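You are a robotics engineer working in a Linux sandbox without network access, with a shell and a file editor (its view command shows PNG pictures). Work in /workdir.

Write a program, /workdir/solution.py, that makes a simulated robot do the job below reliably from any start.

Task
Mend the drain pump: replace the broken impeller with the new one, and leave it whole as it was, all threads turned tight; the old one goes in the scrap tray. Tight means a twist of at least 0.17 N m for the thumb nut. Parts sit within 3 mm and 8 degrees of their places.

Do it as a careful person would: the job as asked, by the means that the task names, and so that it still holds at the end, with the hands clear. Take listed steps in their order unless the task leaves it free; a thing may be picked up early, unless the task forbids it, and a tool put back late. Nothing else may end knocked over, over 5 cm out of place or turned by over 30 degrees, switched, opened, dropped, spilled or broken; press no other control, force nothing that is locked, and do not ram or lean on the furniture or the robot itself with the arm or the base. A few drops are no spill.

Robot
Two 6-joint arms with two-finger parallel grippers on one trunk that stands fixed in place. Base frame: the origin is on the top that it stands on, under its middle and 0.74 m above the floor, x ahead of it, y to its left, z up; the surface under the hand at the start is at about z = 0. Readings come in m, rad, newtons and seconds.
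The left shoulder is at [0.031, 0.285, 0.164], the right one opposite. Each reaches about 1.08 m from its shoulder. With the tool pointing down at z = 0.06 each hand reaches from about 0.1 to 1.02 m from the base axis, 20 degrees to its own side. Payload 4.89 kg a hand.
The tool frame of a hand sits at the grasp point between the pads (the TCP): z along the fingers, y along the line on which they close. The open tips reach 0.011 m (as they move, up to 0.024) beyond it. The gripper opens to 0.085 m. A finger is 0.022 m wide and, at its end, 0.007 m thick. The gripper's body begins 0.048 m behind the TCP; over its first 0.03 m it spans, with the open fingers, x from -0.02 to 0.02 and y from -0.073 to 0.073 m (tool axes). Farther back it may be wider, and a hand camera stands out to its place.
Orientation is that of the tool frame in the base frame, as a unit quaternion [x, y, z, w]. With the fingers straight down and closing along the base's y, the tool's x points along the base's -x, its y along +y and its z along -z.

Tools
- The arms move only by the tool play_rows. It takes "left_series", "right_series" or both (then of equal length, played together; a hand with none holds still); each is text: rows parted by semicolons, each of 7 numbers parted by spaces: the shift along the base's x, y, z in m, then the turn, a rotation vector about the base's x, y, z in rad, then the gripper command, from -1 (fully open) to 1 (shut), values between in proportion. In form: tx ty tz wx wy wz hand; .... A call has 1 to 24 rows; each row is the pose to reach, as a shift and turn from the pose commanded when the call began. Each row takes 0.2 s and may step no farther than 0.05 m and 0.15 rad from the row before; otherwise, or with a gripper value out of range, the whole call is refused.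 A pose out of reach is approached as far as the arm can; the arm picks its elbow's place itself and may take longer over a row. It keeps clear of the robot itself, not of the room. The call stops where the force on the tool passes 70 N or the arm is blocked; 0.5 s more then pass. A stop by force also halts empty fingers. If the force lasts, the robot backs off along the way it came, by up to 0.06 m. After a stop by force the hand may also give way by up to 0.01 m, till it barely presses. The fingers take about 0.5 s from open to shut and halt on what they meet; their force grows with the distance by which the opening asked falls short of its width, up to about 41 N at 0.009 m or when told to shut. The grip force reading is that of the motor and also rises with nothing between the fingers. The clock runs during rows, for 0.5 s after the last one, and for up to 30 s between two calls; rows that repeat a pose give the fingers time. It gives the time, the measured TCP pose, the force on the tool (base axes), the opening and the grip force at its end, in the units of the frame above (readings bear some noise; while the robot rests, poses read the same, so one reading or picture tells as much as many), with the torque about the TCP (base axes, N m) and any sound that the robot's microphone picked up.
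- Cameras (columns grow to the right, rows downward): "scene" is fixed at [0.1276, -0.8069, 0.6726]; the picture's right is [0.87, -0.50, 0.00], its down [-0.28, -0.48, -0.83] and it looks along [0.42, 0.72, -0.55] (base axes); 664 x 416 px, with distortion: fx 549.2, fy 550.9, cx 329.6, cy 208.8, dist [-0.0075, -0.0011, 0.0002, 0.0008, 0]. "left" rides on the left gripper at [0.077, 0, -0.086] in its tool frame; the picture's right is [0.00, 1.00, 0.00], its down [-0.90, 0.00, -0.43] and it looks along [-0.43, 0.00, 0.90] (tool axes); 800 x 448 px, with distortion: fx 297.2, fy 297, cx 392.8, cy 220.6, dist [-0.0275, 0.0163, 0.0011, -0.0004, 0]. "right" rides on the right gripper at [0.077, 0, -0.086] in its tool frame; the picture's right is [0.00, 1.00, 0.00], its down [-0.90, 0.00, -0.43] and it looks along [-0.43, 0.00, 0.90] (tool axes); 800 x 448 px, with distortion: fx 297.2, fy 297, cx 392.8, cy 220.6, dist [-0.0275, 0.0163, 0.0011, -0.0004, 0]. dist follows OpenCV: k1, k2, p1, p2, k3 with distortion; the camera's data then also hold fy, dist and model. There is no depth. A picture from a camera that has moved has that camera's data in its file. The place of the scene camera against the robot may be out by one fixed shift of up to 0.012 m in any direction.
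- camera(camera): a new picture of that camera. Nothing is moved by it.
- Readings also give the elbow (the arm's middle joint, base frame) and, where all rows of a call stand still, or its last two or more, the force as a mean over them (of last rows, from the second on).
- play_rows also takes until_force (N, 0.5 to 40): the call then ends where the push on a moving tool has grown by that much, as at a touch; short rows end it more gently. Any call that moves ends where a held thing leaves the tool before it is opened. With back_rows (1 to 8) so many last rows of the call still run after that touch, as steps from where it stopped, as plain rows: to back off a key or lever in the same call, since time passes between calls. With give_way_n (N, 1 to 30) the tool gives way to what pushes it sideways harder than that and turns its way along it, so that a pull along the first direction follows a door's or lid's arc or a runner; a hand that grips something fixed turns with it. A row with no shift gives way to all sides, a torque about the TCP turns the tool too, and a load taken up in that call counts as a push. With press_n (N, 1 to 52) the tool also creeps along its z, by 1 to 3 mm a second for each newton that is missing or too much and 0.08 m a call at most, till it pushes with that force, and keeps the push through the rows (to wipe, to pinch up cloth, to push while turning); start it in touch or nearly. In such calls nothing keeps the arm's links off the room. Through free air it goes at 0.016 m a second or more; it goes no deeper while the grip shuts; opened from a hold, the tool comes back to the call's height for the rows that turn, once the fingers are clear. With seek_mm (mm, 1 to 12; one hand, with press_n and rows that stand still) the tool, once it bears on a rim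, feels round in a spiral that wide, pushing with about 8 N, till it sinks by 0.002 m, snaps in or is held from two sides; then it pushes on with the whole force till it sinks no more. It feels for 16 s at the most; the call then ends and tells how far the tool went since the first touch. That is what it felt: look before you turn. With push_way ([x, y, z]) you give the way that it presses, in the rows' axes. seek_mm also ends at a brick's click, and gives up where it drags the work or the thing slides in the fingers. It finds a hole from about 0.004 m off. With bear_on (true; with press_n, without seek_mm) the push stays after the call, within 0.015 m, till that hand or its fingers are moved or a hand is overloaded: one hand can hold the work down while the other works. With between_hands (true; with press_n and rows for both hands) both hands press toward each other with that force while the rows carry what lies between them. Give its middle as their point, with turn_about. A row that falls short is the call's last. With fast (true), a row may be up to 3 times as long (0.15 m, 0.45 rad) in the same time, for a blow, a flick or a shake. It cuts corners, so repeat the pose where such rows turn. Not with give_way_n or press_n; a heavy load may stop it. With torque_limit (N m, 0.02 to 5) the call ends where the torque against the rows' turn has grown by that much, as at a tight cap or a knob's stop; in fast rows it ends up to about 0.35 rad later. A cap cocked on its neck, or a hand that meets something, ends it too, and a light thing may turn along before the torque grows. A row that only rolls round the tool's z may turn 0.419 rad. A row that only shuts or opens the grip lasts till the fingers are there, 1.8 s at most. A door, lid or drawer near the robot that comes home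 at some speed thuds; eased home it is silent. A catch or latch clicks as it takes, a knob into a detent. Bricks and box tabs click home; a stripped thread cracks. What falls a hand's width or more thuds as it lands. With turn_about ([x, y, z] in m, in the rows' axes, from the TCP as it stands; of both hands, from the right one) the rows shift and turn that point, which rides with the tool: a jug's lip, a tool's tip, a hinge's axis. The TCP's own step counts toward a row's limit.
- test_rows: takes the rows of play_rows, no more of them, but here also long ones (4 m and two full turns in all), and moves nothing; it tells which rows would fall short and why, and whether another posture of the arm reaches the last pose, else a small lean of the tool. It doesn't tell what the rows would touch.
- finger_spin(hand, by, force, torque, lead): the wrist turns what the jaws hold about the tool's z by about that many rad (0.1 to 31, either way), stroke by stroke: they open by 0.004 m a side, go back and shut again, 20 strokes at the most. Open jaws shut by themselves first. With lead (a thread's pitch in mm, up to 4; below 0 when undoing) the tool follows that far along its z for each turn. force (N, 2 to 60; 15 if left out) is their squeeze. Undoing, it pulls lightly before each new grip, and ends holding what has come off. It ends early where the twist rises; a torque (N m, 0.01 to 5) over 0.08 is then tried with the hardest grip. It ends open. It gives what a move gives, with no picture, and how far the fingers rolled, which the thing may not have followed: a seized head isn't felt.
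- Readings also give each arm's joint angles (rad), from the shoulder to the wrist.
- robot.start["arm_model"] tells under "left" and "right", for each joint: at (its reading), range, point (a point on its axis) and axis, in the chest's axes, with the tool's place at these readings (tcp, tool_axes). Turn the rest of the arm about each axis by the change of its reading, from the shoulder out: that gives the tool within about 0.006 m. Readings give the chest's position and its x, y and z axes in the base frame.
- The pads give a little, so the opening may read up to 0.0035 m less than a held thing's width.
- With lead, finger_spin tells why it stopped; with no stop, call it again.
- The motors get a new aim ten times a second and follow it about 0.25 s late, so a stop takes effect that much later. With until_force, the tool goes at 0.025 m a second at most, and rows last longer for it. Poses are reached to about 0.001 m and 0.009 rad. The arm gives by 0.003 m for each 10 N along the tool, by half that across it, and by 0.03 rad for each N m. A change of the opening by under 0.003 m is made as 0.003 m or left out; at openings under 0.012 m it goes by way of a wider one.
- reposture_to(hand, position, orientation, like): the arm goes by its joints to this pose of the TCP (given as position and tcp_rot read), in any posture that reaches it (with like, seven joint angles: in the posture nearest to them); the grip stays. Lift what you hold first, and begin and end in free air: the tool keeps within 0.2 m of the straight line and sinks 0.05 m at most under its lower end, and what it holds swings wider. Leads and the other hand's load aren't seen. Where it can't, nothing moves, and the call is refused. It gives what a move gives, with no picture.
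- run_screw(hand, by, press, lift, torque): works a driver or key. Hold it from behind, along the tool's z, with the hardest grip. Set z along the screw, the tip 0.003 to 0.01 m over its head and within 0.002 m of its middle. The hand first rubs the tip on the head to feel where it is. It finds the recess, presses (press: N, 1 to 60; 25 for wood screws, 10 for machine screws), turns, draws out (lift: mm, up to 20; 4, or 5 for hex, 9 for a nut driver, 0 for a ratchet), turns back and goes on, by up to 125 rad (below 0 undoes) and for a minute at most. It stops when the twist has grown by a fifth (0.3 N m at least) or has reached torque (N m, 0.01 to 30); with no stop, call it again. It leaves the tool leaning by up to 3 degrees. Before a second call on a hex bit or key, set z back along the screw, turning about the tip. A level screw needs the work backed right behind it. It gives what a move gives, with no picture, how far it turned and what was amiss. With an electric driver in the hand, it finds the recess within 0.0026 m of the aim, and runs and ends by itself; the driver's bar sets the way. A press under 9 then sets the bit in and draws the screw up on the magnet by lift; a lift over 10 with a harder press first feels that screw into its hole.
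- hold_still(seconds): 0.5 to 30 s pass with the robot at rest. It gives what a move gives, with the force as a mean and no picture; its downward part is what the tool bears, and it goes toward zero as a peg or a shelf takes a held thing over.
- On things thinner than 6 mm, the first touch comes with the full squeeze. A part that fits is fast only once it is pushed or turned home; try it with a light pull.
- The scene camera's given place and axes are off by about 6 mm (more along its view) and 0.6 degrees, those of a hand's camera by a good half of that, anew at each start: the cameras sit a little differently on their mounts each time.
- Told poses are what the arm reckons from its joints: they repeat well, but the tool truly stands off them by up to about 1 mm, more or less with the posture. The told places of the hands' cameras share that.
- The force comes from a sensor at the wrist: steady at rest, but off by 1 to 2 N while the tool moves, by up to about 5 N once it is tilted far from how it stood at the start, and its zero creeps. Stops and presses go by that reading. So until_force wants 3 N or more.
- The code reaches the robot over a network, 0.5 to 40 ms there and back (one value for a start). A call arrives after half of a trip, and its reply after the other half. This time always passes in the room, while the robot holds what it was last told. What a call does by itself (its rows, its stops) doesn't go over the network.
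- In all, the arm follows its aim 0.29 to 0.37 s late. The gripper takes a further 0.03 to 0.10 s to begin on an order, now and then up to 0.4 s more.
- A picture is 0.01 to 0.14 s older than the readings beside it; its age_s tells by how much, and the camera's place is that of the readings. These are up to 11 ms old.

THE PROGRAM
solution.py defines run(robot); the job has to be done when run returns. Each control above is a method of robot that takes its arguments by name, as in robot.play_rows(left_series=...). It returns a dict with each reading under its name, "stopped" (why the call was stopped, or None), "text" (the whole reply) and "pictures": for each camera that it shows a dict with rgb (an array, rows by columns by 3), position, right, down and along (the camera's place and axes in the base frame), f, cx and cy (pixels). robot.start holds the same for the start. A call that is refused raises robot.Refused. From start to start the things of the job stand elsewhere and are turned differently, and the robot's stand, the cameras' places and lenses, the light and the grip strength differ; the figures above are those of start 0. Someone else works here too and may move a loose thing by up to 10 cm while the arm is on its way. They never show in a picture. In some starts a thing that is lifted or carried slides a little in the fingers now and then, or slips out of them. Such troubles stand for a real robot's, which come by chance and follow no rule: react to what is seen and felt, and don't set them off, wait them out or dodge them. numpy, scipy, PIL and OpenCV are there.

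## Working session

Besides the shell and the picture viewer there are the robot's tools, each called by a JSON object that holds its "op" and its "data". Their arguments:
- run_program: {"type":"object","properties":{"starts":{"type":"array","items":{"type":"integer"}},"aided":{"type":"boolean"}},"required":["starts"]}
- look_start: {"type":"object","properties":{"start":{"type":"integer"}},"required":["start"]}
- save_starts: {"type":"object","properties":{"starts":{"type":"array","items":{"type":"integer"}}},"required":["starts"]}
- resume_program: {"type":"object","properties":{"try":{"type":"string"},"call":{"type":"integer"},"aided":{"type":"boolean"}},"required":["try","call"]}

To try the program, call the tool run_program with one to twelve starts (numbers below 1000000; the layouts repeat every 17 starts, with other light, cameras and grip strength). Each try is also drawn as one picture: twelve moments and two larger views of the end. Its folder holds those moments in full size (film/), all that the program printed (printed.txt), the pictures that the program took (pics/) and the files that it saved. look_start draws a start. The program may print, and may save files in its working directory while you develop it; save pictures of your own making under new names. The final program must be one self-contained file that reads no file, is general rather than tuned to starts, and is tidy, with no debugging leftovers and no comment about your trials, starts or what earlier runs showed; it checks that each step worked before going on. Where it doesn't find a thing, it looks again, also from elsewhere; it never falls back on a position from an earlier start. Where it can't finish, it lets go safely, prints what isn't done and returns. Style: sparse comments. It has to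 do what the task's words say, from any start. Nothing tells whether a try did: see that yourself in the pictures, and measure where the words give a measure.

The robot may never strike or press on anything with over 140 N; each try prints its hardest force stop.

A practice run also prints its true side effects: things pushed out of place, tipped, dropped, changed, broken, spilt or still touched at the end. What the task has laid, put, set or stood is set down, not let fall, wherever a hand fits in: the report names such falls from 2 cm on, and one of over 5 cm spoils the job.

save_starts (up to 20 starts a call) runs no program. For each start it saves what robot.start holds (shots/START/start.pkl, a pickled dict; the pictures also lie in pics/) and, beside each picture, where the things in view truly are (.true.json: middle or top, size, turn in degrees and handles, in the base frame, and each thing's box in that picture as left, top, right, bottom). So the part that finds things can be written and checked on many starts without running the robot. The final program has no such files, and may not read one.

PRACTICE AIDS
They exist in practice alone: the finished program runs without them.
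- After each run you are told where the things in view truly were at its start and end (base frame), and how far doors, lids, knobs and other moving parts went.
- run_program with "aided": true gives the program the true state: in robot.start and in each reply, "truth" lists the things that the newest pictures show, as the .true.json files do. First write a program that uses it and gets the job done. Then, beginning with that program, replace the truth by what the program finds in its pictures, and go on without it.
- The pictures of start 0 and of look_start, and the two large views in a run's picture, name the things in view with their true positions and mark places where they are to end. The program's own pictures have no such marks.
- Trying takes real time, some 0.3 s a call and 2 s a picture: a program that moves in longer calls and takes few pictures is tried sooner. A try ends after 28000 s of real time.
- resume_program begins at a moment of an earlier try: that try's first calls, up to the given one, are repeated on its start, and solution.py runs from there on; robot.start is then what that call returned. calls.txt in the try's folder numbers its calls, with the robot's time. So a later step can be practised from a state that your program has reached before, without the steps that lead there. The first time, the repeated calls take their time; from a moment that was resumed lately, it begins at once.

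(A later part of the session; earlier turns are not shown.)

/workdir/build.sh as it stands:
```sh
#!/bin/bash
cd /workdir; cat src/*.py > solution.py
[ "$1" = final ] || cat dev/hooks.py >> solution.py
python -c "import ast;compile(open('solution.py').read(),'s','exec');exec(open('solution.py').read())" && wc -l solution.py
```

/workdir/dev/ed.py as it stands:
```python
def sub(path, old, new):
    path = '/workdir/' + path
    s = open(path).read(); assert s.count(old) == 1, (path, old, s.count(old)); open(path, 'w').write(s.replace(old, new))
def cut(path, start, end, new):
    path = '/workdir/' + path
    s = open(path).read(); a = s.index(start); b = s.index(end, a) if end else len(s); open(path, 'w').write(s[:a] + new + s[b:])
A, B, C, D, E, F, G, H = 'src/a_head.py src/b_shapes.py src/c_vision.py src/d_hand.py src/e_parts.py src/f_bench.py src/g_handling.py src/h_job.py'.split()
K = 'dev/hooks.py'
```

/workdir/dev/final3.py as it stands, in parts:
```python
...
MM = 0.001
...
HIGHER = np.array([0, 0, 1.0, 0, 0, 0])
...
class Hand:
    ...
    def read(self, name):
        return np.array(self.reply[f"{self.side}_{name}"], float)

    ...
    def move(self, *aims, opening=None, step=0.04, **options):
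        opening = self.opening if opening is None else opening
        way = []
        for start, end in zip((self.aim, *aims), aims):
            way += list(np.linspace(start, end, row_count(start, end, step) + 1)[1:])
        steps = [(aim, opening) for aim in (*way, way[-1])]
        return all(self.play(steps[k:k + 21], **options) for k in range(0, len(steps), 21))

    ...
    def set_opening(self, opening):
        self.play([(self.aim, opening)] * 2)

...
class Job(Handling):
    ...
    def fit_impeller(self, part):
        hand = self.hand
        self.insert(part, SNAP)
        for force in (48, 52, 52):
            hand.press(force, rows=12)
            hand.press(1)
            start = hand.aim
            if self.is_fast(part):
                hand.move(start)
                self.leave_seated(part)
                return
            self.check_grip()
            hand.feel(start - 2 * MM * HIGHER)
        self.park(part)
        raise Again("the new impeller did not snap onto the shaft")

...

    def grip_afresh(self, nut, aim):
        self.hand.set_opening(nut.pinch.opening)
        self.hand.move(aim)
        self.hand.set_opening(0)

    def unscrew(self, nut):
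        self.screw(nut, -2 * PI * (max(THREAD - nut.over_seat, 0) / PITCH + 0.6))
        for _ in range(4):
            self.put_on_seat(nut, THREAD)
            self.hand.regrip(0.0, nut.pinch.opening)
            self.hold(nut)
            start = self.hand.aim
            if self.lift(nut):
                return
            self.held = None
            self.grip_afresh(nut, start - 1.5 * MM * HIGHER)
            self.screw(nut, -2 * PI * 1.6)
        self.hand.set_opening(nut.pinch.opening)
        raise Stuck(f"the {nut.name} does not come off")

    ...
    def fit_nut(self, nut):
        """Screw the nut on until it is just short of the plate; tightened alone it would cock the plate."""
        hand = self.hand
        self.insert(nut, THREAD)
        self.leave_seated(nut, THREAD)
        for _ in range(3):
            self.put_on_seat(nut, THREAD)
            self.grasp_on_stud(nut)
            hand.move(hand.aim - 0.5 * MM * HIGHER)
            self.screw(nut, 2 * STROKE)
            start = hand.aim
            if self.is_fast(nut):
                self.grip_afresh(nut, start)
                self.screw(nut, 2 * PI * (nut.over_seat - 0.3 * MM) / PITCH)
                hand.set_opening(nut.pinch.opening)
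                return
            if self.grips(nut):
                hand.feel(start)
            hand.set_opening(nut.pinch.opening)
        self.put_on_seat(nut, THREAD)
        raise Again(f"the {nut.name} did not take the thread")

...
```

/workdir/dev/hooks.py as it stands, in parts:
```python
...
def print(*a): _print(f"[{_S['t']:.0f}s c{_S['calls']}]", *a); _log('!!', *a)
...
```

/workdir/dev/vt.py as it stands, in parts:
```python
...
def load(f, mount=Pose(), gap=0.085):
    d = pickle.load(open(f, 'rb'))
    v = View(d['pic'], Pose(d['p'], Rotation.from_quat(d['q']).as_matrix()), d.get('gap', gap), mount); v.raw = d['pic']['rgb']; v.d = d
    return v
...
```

```bash
cd /workdir; ./build.sh final; md5sum solution.py; for r in runs/0{30,36,41}_*; do awk '/> fit_nut/{f=1} /> tighten/{f=0} f' $r/log.txt | grep -B3 "n=18" | grep -A3 "n=2 .*gap 3[34]" | grep -E "n=2 |n=18" | tail -4 | sed 's/^\[\([0-9]*\)s c[0-9]*\].* err \[[^ ]* [^ ]* \([^]]*\)\] .*gap \([^ ]*\).*/\1s:\2(\3)/' | tr '\n' ' '; echo; done | head -22
```

```text
1555 solution.py
c418ebe5db62343ac604ee6d742b0456  solution.py
534s:0.3(24.8) 643s:0.1(33.9) 644s:0.2(24.5) 653s:-0.0(24.5) 
696s:-3.1(34.4) 696s:-0.3(34.4) 698s:-0.2(24.8) 703s:0.4(24.8) 
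593s:-3.7(33.9) 594s:0.3(33.9) 595s:-0.7(24.5) 600s:-0.4(24.5) 
624s:-3.5(34.4) 625s:0.6(34.4) 626s:0.8(24.3) 631s:0.6(24.3) 
610s:-4.1(34.4) 611s:3.8(34.4) 612s:3.8(24.0) 617s:3.8(24.0) 
659s:-3.4(33.9) 660s:-0.4(33.9) 661s:-0.3(24.1) 666s:-0.1(24.1) 
900s:-2.4(34.5) 902s:-0.1(34.5) 903s:-0.3(24.4) 908s:0.1(24.4) 
615s:-2.3(34.0) 616s:-0.2(34.0) 617s:-0.1(23.9) 622s:-0.2(23.9) 
519s:-0.1(24.8) 623s:0.1(34.0) 624s:0.3(24.0) 633s:0.0(24.0) 
598s:-3.9(33.9) 599s:0.1(33.9) 600s:0.3(24.1) 605s:-0.4(24.1) 
635s:-0.1(34.3) 636s:0.4(34.1) 638s:0.6(24.4) 643s:0.3(24.0) 
525s:0.4(24.8) 629s:-0.4(33.9) 630s:-0.3(24.1) 639s:-0.3(24.1) 
591s:-0.5(24.9) 695s:-0.1(33.9) 696s:-0.0(24.1) 705s:-0.1(24.1) 
622s:-3.9(33.9) 623s:0.2(33.9) 624s:0.3(24.3) 629s:-0.1(24.3) 
613s:-3.0(34.0) 614s:0.0(34.0) 615s:0.0(24.4) 620s:-0.1(24.4) 
807s:-1.9(34.3) 808s:-0.1(34.3) 809s:0.0(24.4) 814s:0.5(24.4) 
953s:0.3(24.8) 1084s:-0.0(34.1) 1086s:0.1(24.4) 1094s:0.0(24.4) 
698s:-0.0(24.0) 806s:-0.3(33.9) 808s:-0.2(24.3) 816s:-0.2(24.0) 
726s:-0.1(24.8) 877s:0.2(34.0) 878s:0.2(24.4) 886s:0.2(24.4) 
664s:0.4(24.8) 760s:-0.5(34.1) 761s:-0.3(24.4) 769s:-0.1(24.1) 
1048s:-2.6(34.4) 1050s:0.4(34.4) 1051s:0.5(24.9) 1056s:0.4(24.9) 
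```

```bash
cd /workdir; cat > /tmp/p5.py <<'E'
exec(open('/workdir/dev/ed.py').read())
sub(H,'''    def grip_afresh(self, nut, aim):
        self.hand.set_opening(nut.pinch.opening)
        self.hand.move(aim)
        self.hand.set_opening(0)

''','')
sub(H,'''            self.grip_afresh(nut, start - 1.5 * MM * HIGHER)
''','''            self.hand.set_opening(nut.pinch.opening)
            self.hand.move(start - 1.5 * MM * HIGHER)
            self.hand.set_opening(0)
''')
sub(H,'''                self.grip_afresh(nut, start)
''','''                hand.move(start)
''')
E
python /tmp/p5.py; ./build.sh final; cp solution.py dev/final4.py; md5sum solution.py; diff dev/final3.py solution.py; awk 'length>120' solution.py | wc -l; grep -n "#" solution.py | grep -v "# ------" ; python -m pyflakes solution.py 2>&1 | head
```

```text
1552 solution.py
8f1a002c58ba4d7a15d6698da3bb4d76  solution.py
1416,1420d1415
<     def grip_afresh(self, nut, aim):
<         self.hand.set_opening(nut.pinch.opening)
<         self.hand.move(aim)
<         self.hand.set_opening(0)
< 
1431c1426,1428
<             self.grip_afresh(nut, start - 1.5 * MM * HIGHER)
---
>             self.hand.set_opening(nut.pinch.opening)
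>             self.hand.move(start - 1.5 * MM * HIGHER)
>             self.hand.set_opening(0)
1456c1453
<                 self.grip_afresh(nut, start)
---
>                 hand.move(start)
0
431:# An aim is (x, y, z, lean about x, lean about y, yaw); its yaw may run past half a turn.
652:BOARD = np.array([[-0.18, -0.39], [0.12, 0.39]])  # from the pump's axis
656:LOW_LEAN = (-0.62, 0.97)  # about y, next to the floor, where the camera is in the way
658:ARM_BASES = (((0.06, -0.42), 0.28), ((0.06, 0.42), 0.33))  # and how near the right hand can work to each
664:SNAP = 3.5 * MM  # the impeller slides onto the shaft to about here, then has to be pressed
667:STROKE = 2.62  # half the wrist's swing
769:            if hand.gap > 2 * MM:  # the fingers have shut on something else, such as the spout or a stud
946:        if part.radius < 0.03:  # small parts show too few edges to tell their lie at once
python3.13: No module named pyflakes
```

{"op": "run_program", "data": {"starts": [160,161,162,163,164,165,166,167,168,169,170,171]}}

```text
start 160: the program ran to its end; ended at 821 s after 450 calls; force stops 0; side effects: none; picture: runs/046_start160/film.png
truly, at the start (base frame, m): pump housing middle [0.376, -0.07, 0.104], turned -90.0 degrees; clamp plate middle [0.394, -0.07, 0.111], turned -90.0 degrees; new impeller middle [0.375, 0.071, 0.022], turned -106.0 degrees; thumb nut middle [0.394, -0.014, 0.117], turned -90.0 degrees; thumb nut middle [0.394, -0.126, 0.117], turned -90.0 degrees; scrap tray top [0.434, -0.29, 0.013], turned -90.0 degrees; pump leaflet middle [0.634, -0.068, 0.133], turned -90.0 degrees; scrap tray middle [0.434, -0.29, 0.022], turned -90.0 degrees; pump motor middle [0.391, -0.07, 0.066], turned -90.0 degrees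; pump board middle [0.364, -0.07, 0.009], turned -90.0 degrees
truly, at the end (base frame, m): pump housing middle [0.376, -0.067, 0.104], turned -89.0 degrees; clamp plate middle [0.393, -0.067, 0.111], turned -90.0 degrees; new impeller middle [0.394, -0.068, 0.086], turned 0.0 degrees; thumb nut middle [0.394, -0.012, 0.117], turned 78.0 degrees; thumb nut middle [0.394, -0.124, 0.117], turned 66.0 degrees; broken impeller middle [0.431, -0.288, 0.026], turned 180.0 degrees; scrap tray top [0.434, -0.289, 0.013], turned -90.0 degrees; pump motor middle [0.391, -0.068, 0.066], turned -90.0 degrees; pump board middle [0.364, -0.069, 0.009], turned -90.0 degrees; pump leaflet middle [0.634, -0.068, 0.133], turned -90.0 degrees; scrap tray middle [0.434, -0.289, 0.022], turned -90.0 degrees
The pump is mended.

start 161: the program ran to its end; ended at 783 s after 444 calls; force stops 0; side effects: none; picture: runs/046_start161/film.png
truly, at the start (base frame, m): pump housing middle [0.376, -0.07, 0.104], turned -90.0 degrees; clamp plate middle [0.394, -0.07, 0.111], turned -90.0 degrees; new impeller middle [0.414, 0.165, 0.022], turned 165.0 degrees; thumb nut middle [0.394, -0.014, 0.117], turned -90.0 degrees; thumb nut middle [0.394, -0.126, 0.117], turned -90.0 degrees; scrap tray top [0.434, -0.29, 0.013], turned -90.0 degrees; pump leaflet middle [0.632, -0.07, 0.133], turned -90.0 degrees; scrap tray middle [0.434, -0.29, 0.022], turned -90.0 degrees; pump motor middle [0.391, -0.07, 0.066], turned -90.0 degrees; pump board middle [0.364, -0.07, 0.009], turned -90.0 degrees
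truly, at the end (base frame, m): pump housing middle [0.376, -0.07, 0.104], turned -90.0 degrees; clamp plate middle [0.393, -0.071, 0.111], turned -90.0 degrees; new impeller middle [0.394, -0.07, 0.086], turned 0.0 degrees; thumb nut middle [0.394, -0.014, 0.117], turned 69.0 degrees; thumb nut middle [0.393, -0.126, 0.117], turned 87.0 degrees; broken impeller middle [0.432, -0.289, 0.026], turned -180.0 degrees; scrap tray top [0.434, -0.29, 0.013], turned -90.0 degrees; pump motor middle [0.391, -0.07, 0.066], turned -90.0 degrees; pump board middle [0.364, -0.07, 0.009], turned -90.0 degrees; pump leaflet middle [0.632, -0.07, 0.133], turned -90.0 degrees; scrap tray middle [0.434, -0.29, 0.022], turned -90.0 degrees
The pump is mended.

start 162: the program ran to its end; ended at 845 s after 457 calls; force stops 0; side effects: none; picture: runs/046_start162/film.png
truly, at the start (base frame, m): pump housing middle [0.376, -0.07, 0.104], turned -90.0 degrees; clamp plate middle [0.394, -0.07, 0.111], turned -90.0 degrees; new impeller middle [0.39, 0.193, 0.022], turned -53.0 degrees; thumb nut middle [0.394, -0.014, 0.117], turned -90.0 degrees; thumb nut middle [0.394, -0.126, 0.117], turned -90.0 degrees; scrap tray top [0.434, -0.29, 0.013], turned -90.0 degrees; pump leaflet middle [0.626, -0.063, 0.133], turned -90.0 degrees; pump motor middle [0.391, -0.07, 0.066], turned -90.0 degrees; scrap tray middle [0.434, -0.29, 0.022], turned -90.0 degrees; pump board middle [0.364, -0.07, 0.009], turned -90.0 degrees
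truly, at the end (base frame, m): pump housing middle [0.377, -0.068, 0.104], turned -90.0 degrees; clamp plate middle [0.394, -0.068, 0.111], turned -90.0 degrees; new impeller middle [0.395, -0.069, 0.086], turned 179.0 degrees; thumb nut middle [0.395, -0.013, 0.117], turned 70.0 degrees; thumb nut middle [0.395, -0.125, 0.117], turned 96.0 degrees; broken impeller middle [0.432, -0.289, 0.026], turned -180.0 degrees; scrap tray top [0.435, -0.289, 0.013], turned -90.0 degrees; pump motor middle [0.392, -0.069, 0.066], turned -90.0 degrees; pump board middle [0.365, -0.069, 0.009], turned -90.0 degrees; pump leaflet middle [0.626, -0.063, 0.133], turned -90.0 degrees; scrap tray middle [0.435, -0.289, 0.022], turned -90.0 degrees
Trying again: the right thumb nut slipped from the fingers.
The pump is mended.

start 163: the program ran to its end; ended at 920 s after 289 calls; force stops 0; side effects: none; picture: runs/046_start163/film.png
truly, at the start (base frame, m): pump housing middle [0.376, -0.07, 0.104], turned -90.0 degrees; clamp plate middle [0.394, -0.07, 0.111], turned -90.0 degrees; new impeller middle [0.357, 0.075, 0.022], turned -80.0 degrees; thumb nut middle [0.394, -0.014, 0.117], turned -90.0 degrees; thumb nut middle [0.394, -0.126, 0.117], turned -90.0 degrees; scrap tray top [0.434, -0.29, 0.013], turned -90.0 degrees; pump leaflet middle [0.632, -0.07, 0.133], turned -90.0 degrees; scrap tray middle [0.434, -0.29, 0.022], turned -90.0 degrees; pump motor middle [0.391, -0.07, 0.066], turned -90.0 degrees; pump board middle [0.364, -0.07, 0.009], turned -90.0 degrees
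truly, at the end (base frame, m): pump housing middle [0.378, -0.07, 0.104], turned -88.0 degrees; clamp plate middle [0.397, -0.068, 0.119], turned -87.0 degrees; new impeller middle [0.357, 0.075, 0.022], turned -80.0 degrees; thumb nut middle [0.352, -0.023, 0.023], turned -172.0 degrees; thumb nut middle [0.264, -0.105, 0.017], turned 173.0 degrees; scrap tray top [0.434, -0.29, 0.013], turned -90.0 degrees; pump motor middle [0.391, -0.07, 0.066], turned -90.0 degrees; pump board middle [0.364, -0.07, 0.009], turned -90.0 degrees; pump leaflet middle [0.632, -0.07, 0.133], turned -90.0 degrees; scrap tray middle [0.434, -0.29, 0.022], turned -90.0 degrees
Trying again: the left thumb nut slipped from the fingers.
Stopped: the left thumb nut could not be gripped. Not done: take off the thumb nuts; take off the plate and the housing; put the broken impeller in the tray; press on the new impeller; put back the housing; put back the plate; screw on the thumb nuts; tighten the thumb nuts; check the whole pump.

start 164: the program ran to its end; ended at 912 s after 473 calls; force stops 0; side effects: none; picture: runs/046_start164/film.png
truly, at the start (base frame, m): pump housing middle [0.376, -0.17, 0.104], turned -90.0 degrees; clamp plate middle [0.394, -0.17, 0.111], turned -90.0 degrees; new impeller middle [0.373, 0.037, 0.022], turned 28.0 degrees; thumb nut middle [0.394, -0.114, 0.117], turned -90.0 degrees; thumb nut middle [0.394, -0.226, 0.117], turned -90.0 degrees; scrap tray top [0.434, -0.39, 0.013], turned -90.0 degrees; scrap tray middle [0.434, -0.39, 0.022], turned -90.0 degrees; pump motor middle [0.391, -0.17, 0.066], turned -90.0 degrees; teal t-shirt middle [0.195, -0.687, 0.032], its own corners (two of the hem, then the upper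 outer ends) [[0.199, -0.766, 0.001], [0.191, -0.694, 0.001], [0.293, -0.638, 0.001], [0.118, -0.742, 0.001]], the middle of its top edge [0.217, -0.603, 0.005], 21% lying open; pump board middle [0.364, -0.17, 0.009], turned -90.0 degrees; pump leaflet middle [0.632, -0.17, 0.133], turned -90.0 degrees
truly, at the end (base frame, m): pump housing middle [0.375, -0.171, 0.104], turned -90.0 degrees; clamp plate middle [0.393, -0.172, 0.111], turned -90.0 degrees; new impeller middle [0.394, -0.171, 0.086], turned -90.0 degrees; thumb nut middle [0.394, -0.115, 0.117], turned 79.0 degrees; thumb nut middle [0.394, -0.227, 0.117], turned 86.0 degrees; broken impeller middle [0.432, -0.391, 0.026], turned -180.0 degrees; scrap tray top [0.434, -0.391, 0.013], turned -90.0 degrees; pump motor middle [0.391, -0.171, 0.066], turned -90.0 degrees; pump board middle [0.364, -0.171, 0.009], turned -90.0 degrees; pump leaflet middle [0.632, -0.17, 0.133], turned -90.0 degrees; scrap tray middle [0.434, -0.391, 0.022], turned -90.0 degrees
Trying again: the clamp plate slipped from the fingers.
Trying again: the clamp plate slipped from the fingers.
The pump is mended.

start 165: the program ran to its end; ended at 829 s after 449 calls; force stops 0; side effects: none; picture: runs/046_start165/film.png
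truly, at the start (base frame, m): pump housing middle [0.376, -0.07, 0.104], turned -90.0 degrees; clamp plate middle [0.394, -0.07, 0.111], turned -90.0 degrees; new impeller middle [0.415, 0.182, 0.022], turned -103.0 degrees; thumb nut middle [0.394, -0.014, 0.117], turned -90.0 degrees; thumb nut middle [0.394, -0.126, 0.117], turned -90.0 degrees; scrap tray top [0.438, -0.208, 0.013], turned -168.0 degrees; pump leaflet middle [0.632, -0.047, 0.133], turned -90.0 degrees; scrap tray middle [0.438, -0.208, 0.022], turned -168.0 degrees; pump motor middle [0.391, -0.07, 0.066], turned -90.0 degrees; pump board middle [0.364, -0.07, 0.009], turned -90.0 degrees
truly, at the end (base frame, m): pump housing middle [0.377, -0.068, 0.104], turned -90.0 degrees; clamp plate middle [0.393, -0.068, 0.111], turned -91.0 degrees; new impeller middle [0.394, -0.069, 0.086], turned 90.0 degrees; thumb nut middle [0.395, -0.013, 0.117], turned 56.0 degrees; thumb nut middle [0.394, -0.125, 0.117], turned 87.0 degrees; broken impeller middle [0.439, -0.209, 0.026], turned -91.0 degrees; scrap tray top [0.439, -0.207, 0.013], turned -168.0 degrees; pump motor middle [0.391, -0.069, 0.066], turned -91.0 degrees; pump board middle [0.365, -0.069, 0.009], turned -90.0 degrees; pump leaflet middle [0.632, -0.047, 0.133], turned -90.0 degrees; scrap tray middle [0.439, -0.207, 0.022], turned -168.0 degrees
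The pump is mended.

start 166: the program ran to its end; ended at 819 s after 444 calls; force stops 0; side effects: none; picture: runs/046_start166/film.png
truly, at the start (base frame, m): pump housing middle [0.376, -0.12, 0.104], turned -90.0 degrees; clamp plate middle [0.394, -0.12, 0.111], turned -90.0 degrees; new impeller middle [0.361, 0.019, 0.022], turned -136.0 degrees; thumb nut middle [0.394, -0.064, 0.117], turned -90.0 degrees; thumb nut middle [0.394, -0.176, 0.117], turned -90.0 degrees; scrap tray top [0.434, -0.34, 0.013], turned -90.0 degrees; pump leaflet middle [0.632, -0.12, 0.133], turned -90.0 degrees; pump motor middle [0.391, -0.12, 0.066], turned -90.0 degrees; scrap tray middle [0.434, -0.34, 0.022], turned -90.0 degrees; pump board middle [0.364, -0.12, 0.009], turned -90.0 degrees
truly, at the end (base frame, m): pump housing middle [0.375, -0.117, 0.104], turned -90.0 degrees; clamp plate middle [0.393, -0.117, 0.111], turned -90.0 degrees; new impeller middle [0.394, -0.118, 0.086], turned 0.0 degrees; thumb nut middle [0.394, -0.062, 0.117], turned 70.0 degrees; thumb nut middle [0.394, -0.174, 0.117], turned 93.0 degrees; broken impeller middle [0.431, -0.339, 0.026], turned 179.0 degrees; scrap tray top [0.434, -0.339, 0.013], turned -90.0 degrees; pump motor middle [0.391, -0.118, 0.066], turned -90.0 degrees; pump board middle [0.364, -0.119, 0.009], turned -90.0 degrees; pump leaflet middle [0.632, -0.12, 0.133], turned -90.0 degrees; scrap tray middle [0.434, -0.339, 0.022], turned -90.0 degrees
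The pump is mended.

start 167: the program ran to its end; ended at 772 s after 425 calls; force stops 0; side effects: none; picture: runs/046_start167/film.png
truly, at the start (base frame, m): pump housing middle [0.376, -0.07, 0.104], turned -90.0 degrees; clamp plate middle [0.394, -0.07, 0.111], turned -90.0 degrees; new impeller middle [0.343, 0.045, 0.022], turned -155.0 degrees; thumb nut middle [0.394, -0.014, 0.117], turned -90.0 degrees; thumb nut middle [0.394, -0.126, 0.117], turned -90.0 degrees; scrap tray top [0.434, -0.29, 0.013], turned -90.0 degrees; pump leaflet middle [0.632, -0.07, 0.133], turned -90.0 degrees; pump motor middle [0.391, -0.07, 0.066], turned -90.0 degrees; scrap tray middle [0.434, -0.29, 0.022], turned -90.0 degrees; pump board middle [0.364, -0.07, 0.009], turned -90.0 degrees
truly, at the end (base frame, m): pump housing middle [0.376, -0.068, 0.104], turned -91.0 degrees; clamp plate middle [0.393, -0.068, 0.111], turned -91.0 degrees; new impeller middle [0.394, -0.069, 0.086], turned -90.0 degrees; thumb nut middle [0.395, -0.013, 0.117], turned 61.0 degrees; thumb nut middle [0.394, -0.125, 0.117], turned 87.0 degrees; broken impeller middle [0.431, -0.289, 0.026], turned 180.0 degrees; scrap tray top [0.434, -0.289, 0.013], turned -90.0 degrees; pump motor middle [0.391, -0.069, 0.066], turned -91.0 degrees; pump board middle [0.364, -0.069, 0.009], turned -90.0 degrees; pump leaflet middle [0.632, -0.07, 0.133], turned -90.0 degrees; scrap tray middle [0.434, -0.289, 0.022], turned -90.0 degrees
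The pump is mended.

start 168: the program ran to its end; ended at 805 s after 447 calls; force stops 0; side effects: none; picture: runs/046_start168/film.png
truly, at the start (base frame, m): pump housing middle [0.376, -0.07, 0.104], turned -90.0 degrees; clamp plate middle [0.394, -0.07, 0.111], turned -90.0 degrees; new impeller middle [0.381, 0.109, 0.022], turned 104.0 degrees; thumb nut middle [0.394, -0.014, 0.117], turned -90.0 degrees; thumb nut middle [0.394, -0.126, 0.117], turned -90.0 degrees; scrap tray top [0.388, -0.218, 0.013], turned -100.0 degrees; pump leaflet middle [0.632, -0.07, 0.133], turned -90.0 degrees; scrap tray middle [0.388, -0.218, 0.022], turned -100.0 degrees; pump motor middle [0.391, -0.07, 0.066], turned -90.0 degrees; pump board middle [0.364, -0.07, 0.009], turned -90.0 degrees
truly, at the end (base frame, m): pump housing middle [0.377, -0.068, 0.104], turned -90.0 degrees; clamp plate middle [0.394, -0.069, 0.111], turned -91.0 degrees; new impeller middle [0.395, -0.069, 0.086], turned 0.0 degrees; thumb nut middle [0.395, -0.013, 0.117], turned 60.0 degrees; thumb nut middle [0.394, -0.125, 0.117], turned 85.0 degrees; broken impeller middle [0.386, -0.216, 0.026], turned -150.0 degrees; scrap tray top [0.389, -0.217, 0.013], turned -100.0 degrees; pump motor middle [0.392, -0.069, 0.066], turned -91.0 degrees; pump board middle [0.365, -0.069, 0.009], turned -90.0 degrees; pump leaflet middle [0.632, -0.07, 0.133], turned -90.0 degrees; scrap tray middle [0.389, -0.217, 0.022], turned -100.0 degrees
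The pump is mended.

start 169: the program ran to its end; ended at 817 s after 454 calls; force stops 0; side effects: none; picture: runs/046_start169/film.png
truly, at the start (base frame, m): pump housing middle [0.376, -0.07, 0.104], turned -90.0 degrees; clamp plate middle [0.394, -0.07, 0.111], turned -90.0 degrees; new impeller middle [0.375, 0.152, 0.022], turned -72.0 degrees; thumb nut middle [0.394, -0.014, 0.117], turned -90.0 degrees; thumb nut middle [0.394, -0.126, 0.117], turned -90.0 degrees; scrap tray top [0.434, -0.29, 0.013], turned -90.0 degrees; pump leaflet middle [0.63, -0.051, 0.133], turned -91.0 degrees; scrap tray middle [0.434, -0.29, 0.022], turned -90.0 degrees; pump motor middle [0.391, -0.07, 0.066], turned -90.0 degrees; pump board middle [0.364, -0.07, 0.009], turned -90.0 degrees
truly, at the end (base frame, m): pump housing middle [0.375, -0.067, 0.104], turned -89.0 degrees; clamp plate middle [0.393, -0.067, 0.111], turned -90.0 degrees; new impeller middle [0.393, -0.068, 0.086], turned 180.0 degrees; thumb nut middle [0.394, -0.012, 0.117], turned 70.0 degrees; thumb nut middle [0.393, -0.124, 0.117], turned 79.0 degrees; broken impeller middle [0.432, -0.289, 0.026], turned 180.0 degrees; scrap tray top [0.434, -0.289, 0.013], turned -90.0 degrees; pump motor middle [0.39, -0.068, 0.066], turned -90.0 degrees; pump board middle [0.364, -0.069, 0.009], turned -90.0 degrees; pump leaflet middle [0.63, -0.051, 0.133], turned -91.0 degrees; scrap tray middle [0.434, -0.289, 0.022], turned -90.0 degrees
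The pump is mended.

start 170: the program ran to its end; ended at 799 s after 436 calls; force stops 0; side effects: none; picture: runs/046_start170/film.png
truly, at the start (base frame, m): pump housing middle [0.376, -0.07, 0.104], turned -90.0 degrees; clamp plate middle [0.394, -0.07, 0.111], turned -90.0 degrees; new impeller middle [0.389, 0.116, 0.022], turned -21.0 degrees; thumb nut middle [0.394, -0.014, 0.117], turned -90.0 degrees; thumb nut middle [0.394, -0.126, 0.117], turned -90.0 degrees; scrap tray top [0.434, -0.29, 0.013], turned -90.0 degrees; pump leaflet middle [0.631, -0.095, 0.133], turned -89.0 degrees; scrap tray middle [0.434, -0.29, 0.022], turned -90.0 degrees; pump motor middle [0.391, -0.07, 0.066], turned -90.0 degrees
truly, at the end (base frame, m): pump housing middle [0.377, -0.072, 0.104], turned -90.0 degrees; clamp plate middle [0.394, -0.072, 0.111], turned -90.0 degrees; new impeller middle [0.395, -0.071, 0.086], turned -179.0 degrees; thumb nut middle [0.395, -0.015, 0.117], turned 69.0 degrees; thumb nut middle [0.395, -0.127, 0.117], turned 96.0 degrees; broken impeller middle [0.432, -0.291, 0.026], turned 180.0 degrees; scrap tray top [0.434, -0.291, 0.013], turned -90.0 degrees; pump motor middle [0.392, -0.071, 0.066], turned -90.0 degrees; pump board middle [0.365, -0.071, 0.009], turned -90.0 degrees; pump leaflet middle [0.631, -0.095, 0.133], turned -89.0 degrees; scrap tray middle [0.434, -0.291, 0.022], turned -90.0 degrees
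The pump is mended.

start 171: the program ran to its end; ended at 778 s after 438 calls; force stops 0; side effects: none; picture: runs/046_start171/film.png
truly, at the start (base frame, m): pump housing middle [0.376, -0.07, 0.104], turned -90.0 degrees; clamp plate middle [0.394, -0.07, 0.111], turned -90.0 degrees; new impeller middle [0.329, 0.071, 0.022], turned 134.0 degrees; thumb nut middle [0.394, -0.014, 0.117], turned -90.0 degrees; thumb nut middle [0.394, -0.126, 0.117], turned -90.0 degrees; scrap tray top [0.434, -0.29, 0.013], turned -90.0 degrees; pump leaflet middle [0.633, -0.083, 0.133], turned -91.0 degrees; scrap tray middle [0.434, -0.29, 0.022], turned -90.0 degrees; pump motor middle [0.391, -0.07, 0.066], turned -90.0 degrees; pump board middle [0.364, -0.07, 0.009], turned -90.0 degrees
truly, at the end (base frame, m): pump housing middle [0.377, -0.071, 0.104], turned -91.0 degrees; clamp plate middle [0.394, -0.071, 0.111], turned -90.0 degrees; new impeller middle [0.395, -0.07, 0.086], turned 0.0 degrees; thumb nut middle [0.395, -0.014, 0.117], turned 83.0 degrees; thumb nut middle [0.395, -0.126, 0.117], turned 72.0 degrees; broken impeller middle [0.435, -0.289, 0.026], turned 179.0 degrees; scrap tray top [0.435, -0.29, 0.013], turned -90.0 degrees; pump motor middle [0.392, -0.07, 0.066], turned -90.0 degrees; pump board middle [0.365, -0.07, 0.009], turned -90.0 degrees; pump leaflet middle [0.633, -0.083, 0.133], turned -91.0 degrees; scrap tray middle [0.435, -0.29, 0.022], turned -90.0 degrees
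The pump is mended.
```

View /workdir/runs/046_start163/film.png

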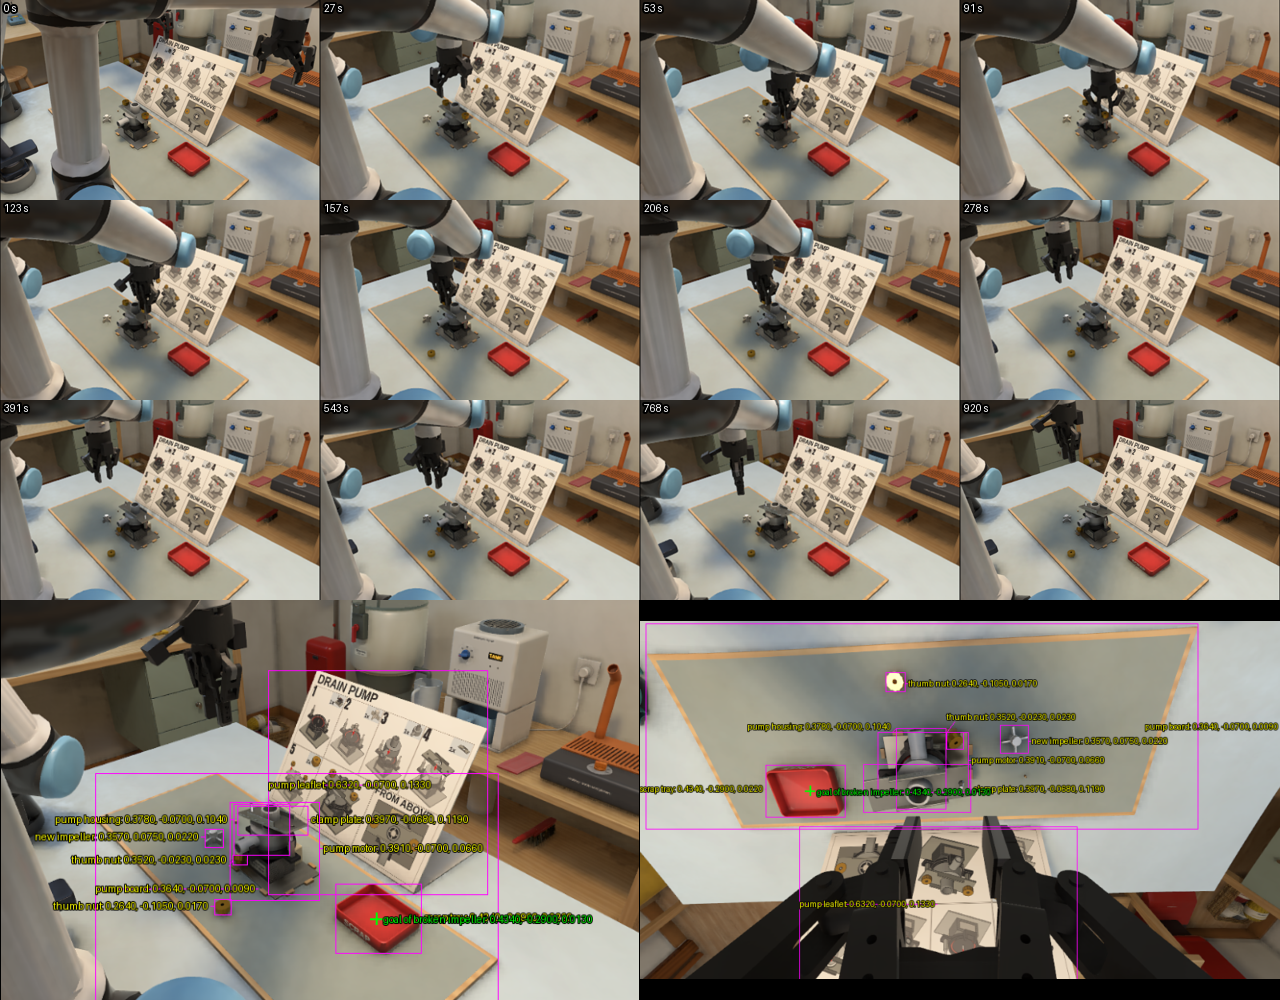

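```bash
cd /workdir; python - <<'E'
import json,glob,numpy as np
L=[l.split() for l in open('runs/046_start163/calls.txt')]
t=[float(l[1]) for l in L]
print(' '.join(f"{l[0]}:{'C' if l[3]=='camera' else round(t[k]-t[k-1],1)}" for k,l in enumerate(L) if 80<=k<180))
for f in sorted(glob.glob('runs/046_start163/pics/*_right.json'))[14:60]:
    d=json.load(open(f)); print(f[-14:-11], np.round(d['position'],3), np.round(d['along'],2), end=' | ')
E
cat src/b_*.py | sed -n '/^SIDES\|^STUD_Y/,$p' | head -90
```

```text
81:4.9 82:1.9 83:2.4 84:C 85:2.1 86:1.2 87:1.5 88:1.1 89:1.5 90:3.5 91:C 92:3.3 93:C 94:3.3 95:C 96:2.0 97:C 98:27.6 99:1.1 100:C 101:2.8 102:3.5 103:1.5 104:4.8 105:1.3 106:C 107:3.2 108:C 109:3.3 110:C 111:2.1 112:C 113:29.2 114:1.0 115:C 116:1.7 117:6.6 118:C 119:1.1 120:1.7 121:1.5 122:1.9 123:3.8 124:C 125:3.3 126:C 127:3.3 128:C 129:2.1 130:C 131:27.3 132:1.0 133:C 134:1.7 135:6.6 136:C 137:1.1 138:1.8 139:1.5 140:1.9 141:3.8 142:C 143:3.3 144:C 145:3.3 146:C 147:2.1 148:C 149:28.7 150:1.1 151:C 152:1.8 153:6.5 154:C 155:1.1 156:1.7 157:1.4 158:1.9 159:3.9 160:C 161:3.3 162:C 163:3.2 164:C 165:2.1 166:C 167:29.1 168:1.1 169:C 170:1.8 171:6.5 172:C 173:1.1 174:1.6 175:1.3 176:1.8 177:3.9 178:C 179:3.3 180:C
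109 [ 0.316 -0.014  0.229] [ 0.43  0.   -0.9 ] | 117 [0.311 0.113 0.315] [-0.   -0.43 -0.9 ] | 120 [ 0.174 -0.024  0.315] [ 0.43  0.   -0.9 ] | 122 [ 0.311 -0.16   0.315] [-0.    0.43 -0.9 ] | 124 [ 0.402 -0.126  0.315] [-0.29  0.32 -0.9 ] | 128 [ 0.323 -0.1    0.295] [ 0.14  0.41 -0.9 ] | 135 [0.346 0.112 0.314] [ 0.01 -0.43 -0.9 ] | 137 [ 0.21  -0.026  0.315] [ 0.44  0.   -0.9 ] | 139 [ 0.347 -0.164  0.314] [-0.    0.44 -0.9 ] | 141 [ 0.439 -0.128  0.315] [-0.29  0.32 -0.9 ] | 145 [ 0.274 -0.051  0.295] [ 0.41  0.15 -0.9 ] | 148 [ 0.244 -0.006  0.14 ] [ 0.59 -0.14 -0.79] | 155 [0.347 0.112 0.316] [ 0.   -0.43 -0.9 ] | 157 [ 0.21  -0.026  0.316] [ 0.43  0.   -0.9 ] | 159 [ 0.346 -0.162  0.316] [ 0.    0.43 -0.9 ] | 161 [ 0.438 -0.128  0.316] [-0.28  0.32 -0.9 ] | 165 [ 0.273 -0.049  0.296] [ 0.41  0.13 -0.9 ] | 168 [ 0.245 -0.004  0.141] [ 0.59 -0.16 -0.79] | 175 [0.347 0.111 0.316] [-0.   -0.43 -0.9 ] | 177 [ 0.211 -0.026  0.316] [ 0.43 -0.   -0.9 ] | 179 [ 0.348 -0.164  0.315] [-0.    0.43 -0.9 ] | 181 [ 0.439 -0.128  0.315] [-0.29  0.32 -0.9 ] | 185 [ 0.273 -0.049  0.296] [ 0.41  0.13 -0.9 ] | 188 [ 0.245 -0.004  0.141] [ 0.59 -0.16 -0.79] | 194 [0.348 0.112 0.316] [-0.   -0.43 -0.9 ] | 197 [ 0.21  -0.025  0.316] [ 0.43 -0.   -0.9 ] | 199 [ 0.346 -0.163  0.316] [ 0.01  0.43 -0.9 ] | 201 [ 0.438 -0.128  0.316] [-0.28  0.32 -0.9 ] | 205 [ 0.273 -0.049  0.296] [ 0.41  0.14 -0.9 ] | 208 [ 0.245 -0.004  0.142] [ 0.59 -0.15 -0.79] | 214 [0.346 0.111 0.316] [ 0.01 -0.43 -0.9 ] | 216 [ 0.211 -0.027  0.316] [ 0.43  0.01 -0.9 ] | 219 [ 0.348 -0.163  0.316] [-0.    0.43 -0.9 ] | 221 [ 0.439 -0.128  0.316] [-0.29  0.32 -0.9 ] | 225 [ 0.273 -0.049  0.295] [ 0.41  0.13 -0.9 ] | 228 [ 0.245 -0.003  0.141] [ 0.59 -0.16 -0.79] | 234 [0.346 0.111 0.316] [ 0.   -0.43 -0.9 ] | 236 [ 0.21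  -0.026  0.315] [ 0.43  0.   -0.9 ] | 238 [ 0.347 -0.163  0.315] [-0.    0.44 -0.9 ] | 240 [ 0.437 -0.128  0.315] [-0.29  0.32 -0.9 ] | 244 [ 0.322 -0.098  0.296] [ 0.14  0.4  -0.9 ] | 250 [0.347 0.111 0.316] [ 0.   -0.43 -0.9 ] | 252 [ 0.211 -0.026  0.315] [ 0.43  0.01 -0.9 ] | 254 [ 0.348 -0.163  0.315] [-0.    0.43 -0.9 ] | 256 [ 0.44  -0.127  0.316] [-0.29  0.32 -0.9 ] | 261 [0.3   0.034 0.296] [ 0.29 -0.32 -0.9 ] | SIDES = (-1, 1)
STUD_Y = 56
SHAFT_TOP = 79
NUT = Model(Cylinder(7, (0, 6)), Cylinder(12.4, (6, 16)), Ring(3.3, 16), Ring(3.3, 0))
PLATE = Model(Box((-23.9, 23.9), (-68, 68), (0, 4)), Ring(17.5, 4), Ring(17.5, 0),
              *(Box((21.6 * s, 23.9 * s), (-36, 36), (4, 12.8)) for s in SIDES),
              *(Ring(3.5, z, (0, STUD_Y * s)) for s in SIDES for z in (0, 4)))
HOUSING = Model(Cylinder(36, (0, 34)), Cylinder(16, (34, 65)), Ring(11.8, 66.3), Ring(30.8, 0),
                Cylinder(11.2, (-72, -34), (0, 18.2), axis=0))
IMPELLER = Model(Cylinder(7.5, (0, 25.7)), Box((-21, 21), (-1.5, 1.5), (1, 13.7)),
                 Box((-1.5, 1.5), (-21, 21), (1, 13.7)))
TRAY = Model(Box((-55, 55), (-45, 45), (24.9, 25)), Box((-52, 52), (-42, 42), (24.9, 25)),
             Box((-55, 55), (-45, 45), (0, 1), drawn=False))
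MOTOR = Model(Box((-49.9, 49.9), (-70, 70), (0, 3)), Box((-30, 30), (-30, 30), (3, 52), drawn=False),
              Box((30, 48), (-25, 25), (8, 46), drawn=False), Box((-56, -42), (-18, 18), (54, 78), drawn=False),
              Cylinder(41.7, (52, 62), drawn=False), Ring(41.8, 67.5), Ring(30.8, 62), Ring(36, 62),
              Box((-10, 10), (-68, 68), (54.3, 60.3)), Ring(3, SHAFT_TOP, drawn=False),
              *(Cylinder(5.7, (60, 92.5), (0, STUD_Y * s), drawn=False) for s in SIDES),
              *(Cylinder(2.5, (92.5, 113.5), (0, STUD_Y * s)) for s in SIDES),
              *(Box(s * np.array(x), t * np.array(y), (0, 8), drawn=False) for s, t in product(SIDES, SIDES)
                for x, y in (((12.5, 30), (71, 78)), ((50, 57.5), (36, 54)))))


def finger_reach(gap):
    """How far the fingertips stand beyond the tool point at this opening."""
    return np.sqrt(0.0575 ** 2 - (gap / 2 - 0.0055) ** 2) - 0.033


def gripper_boxes(gap):
    inner, tip = gap / 2 / MM - 0.4, finger_reach(gap) / MM + 1
    boxes = [Box((-26, 26), (-45, 45), (-76, -46)), Box((-40, 40), (-45, 45), (-140, -76))]
    for s in SIDES:
        boxes += [Box((-12, 12), (inner * s, (inner + 9) * s), (-60, tip)),
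                  Box((-15, 15), ((inner + 2) * s, (inner + 17) * s), (-60, tip - 16)),
                  Box((-20, 20), (min(inner, 14) * s, 76 * s), (-80, tip - 46))]
    return boxes


@lru_cache(maxsize=64)
def hand_model(gap):
    return Model(*gripper_boxes(gap), Box((40, 100), (-25, 25), (-120, -66)))


def distances_from_hand(tool, gap, points):
    """How far each point stays from the hand and its camera as they come in along the tool's z."""
    local, distances = tool.inverse()(points), []
    for box in hand_model(gap).solids:
        outside = np.maximum(np.maximum(box.low - local, local - box.high), 0)
        outside[:, 2] = np.maximum(local[:, 2] - box.high[2], 0)
        distances.append(np.linalg.norm(outside, axis=1))
    return np.min(distances, axis=0)
```

```bash
cd /workdir && md5sum solution.py dev/final4.py && wc -l solution.py && ls runs | tail -15 && ls runs/046_start163 && ls runs/046_start163/pics | tail -40 && cat runs/046_start163/printed.txt | tail -30
```

```text
8f1a002c58ba4d7a15d6698da3bb4d76  solution.py
8f1a002c58ba4d7a15d6698da3bb4d76  dev/final4.py
1552 solution.py
043_start155
044_start155
045_start155
046_start160
046_start161
046_start162
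046_start163
046_start164
046_start165
046_start166
046_start167
046_start168
046_start169
046_start170
046_start171
calls.txt
film
film.png
pics
printed.txt
solution.py
286_right.json
286_right.png
288_right.json
288_right.png
290_right.json
290_right.png
294_right.json
294_right.png
296_right.json
296_right.png
298_right.json
298_right.png
300_right.json
300_right.png
304_right.json
304_right.png
306_right.json
306_right.png
308_right.json
308_right.png
310_right.json
310_right.png
313_right.json
313_right.png
315_right.json
315_right.png
317_right.json
317_right.png
320_right.json
320_right.png
323_right.json
323_right.png
325_right.json
325_right.png
327_right.json
327_right.png
329_right.json
329_right.png
333_right.json
333_right.png
Trying again: the left thumb nut slipped from the fingers.
Stopped: the left thumb nut could not be gripped. Not done: take off the thumb nuts; take off the plate and the housing; put the broken impeller in the tray; press on the new impeller; put back the housing; put back the plate; screw on the thumb nuts; tighten the thumb nuts; check the whole pump.
```

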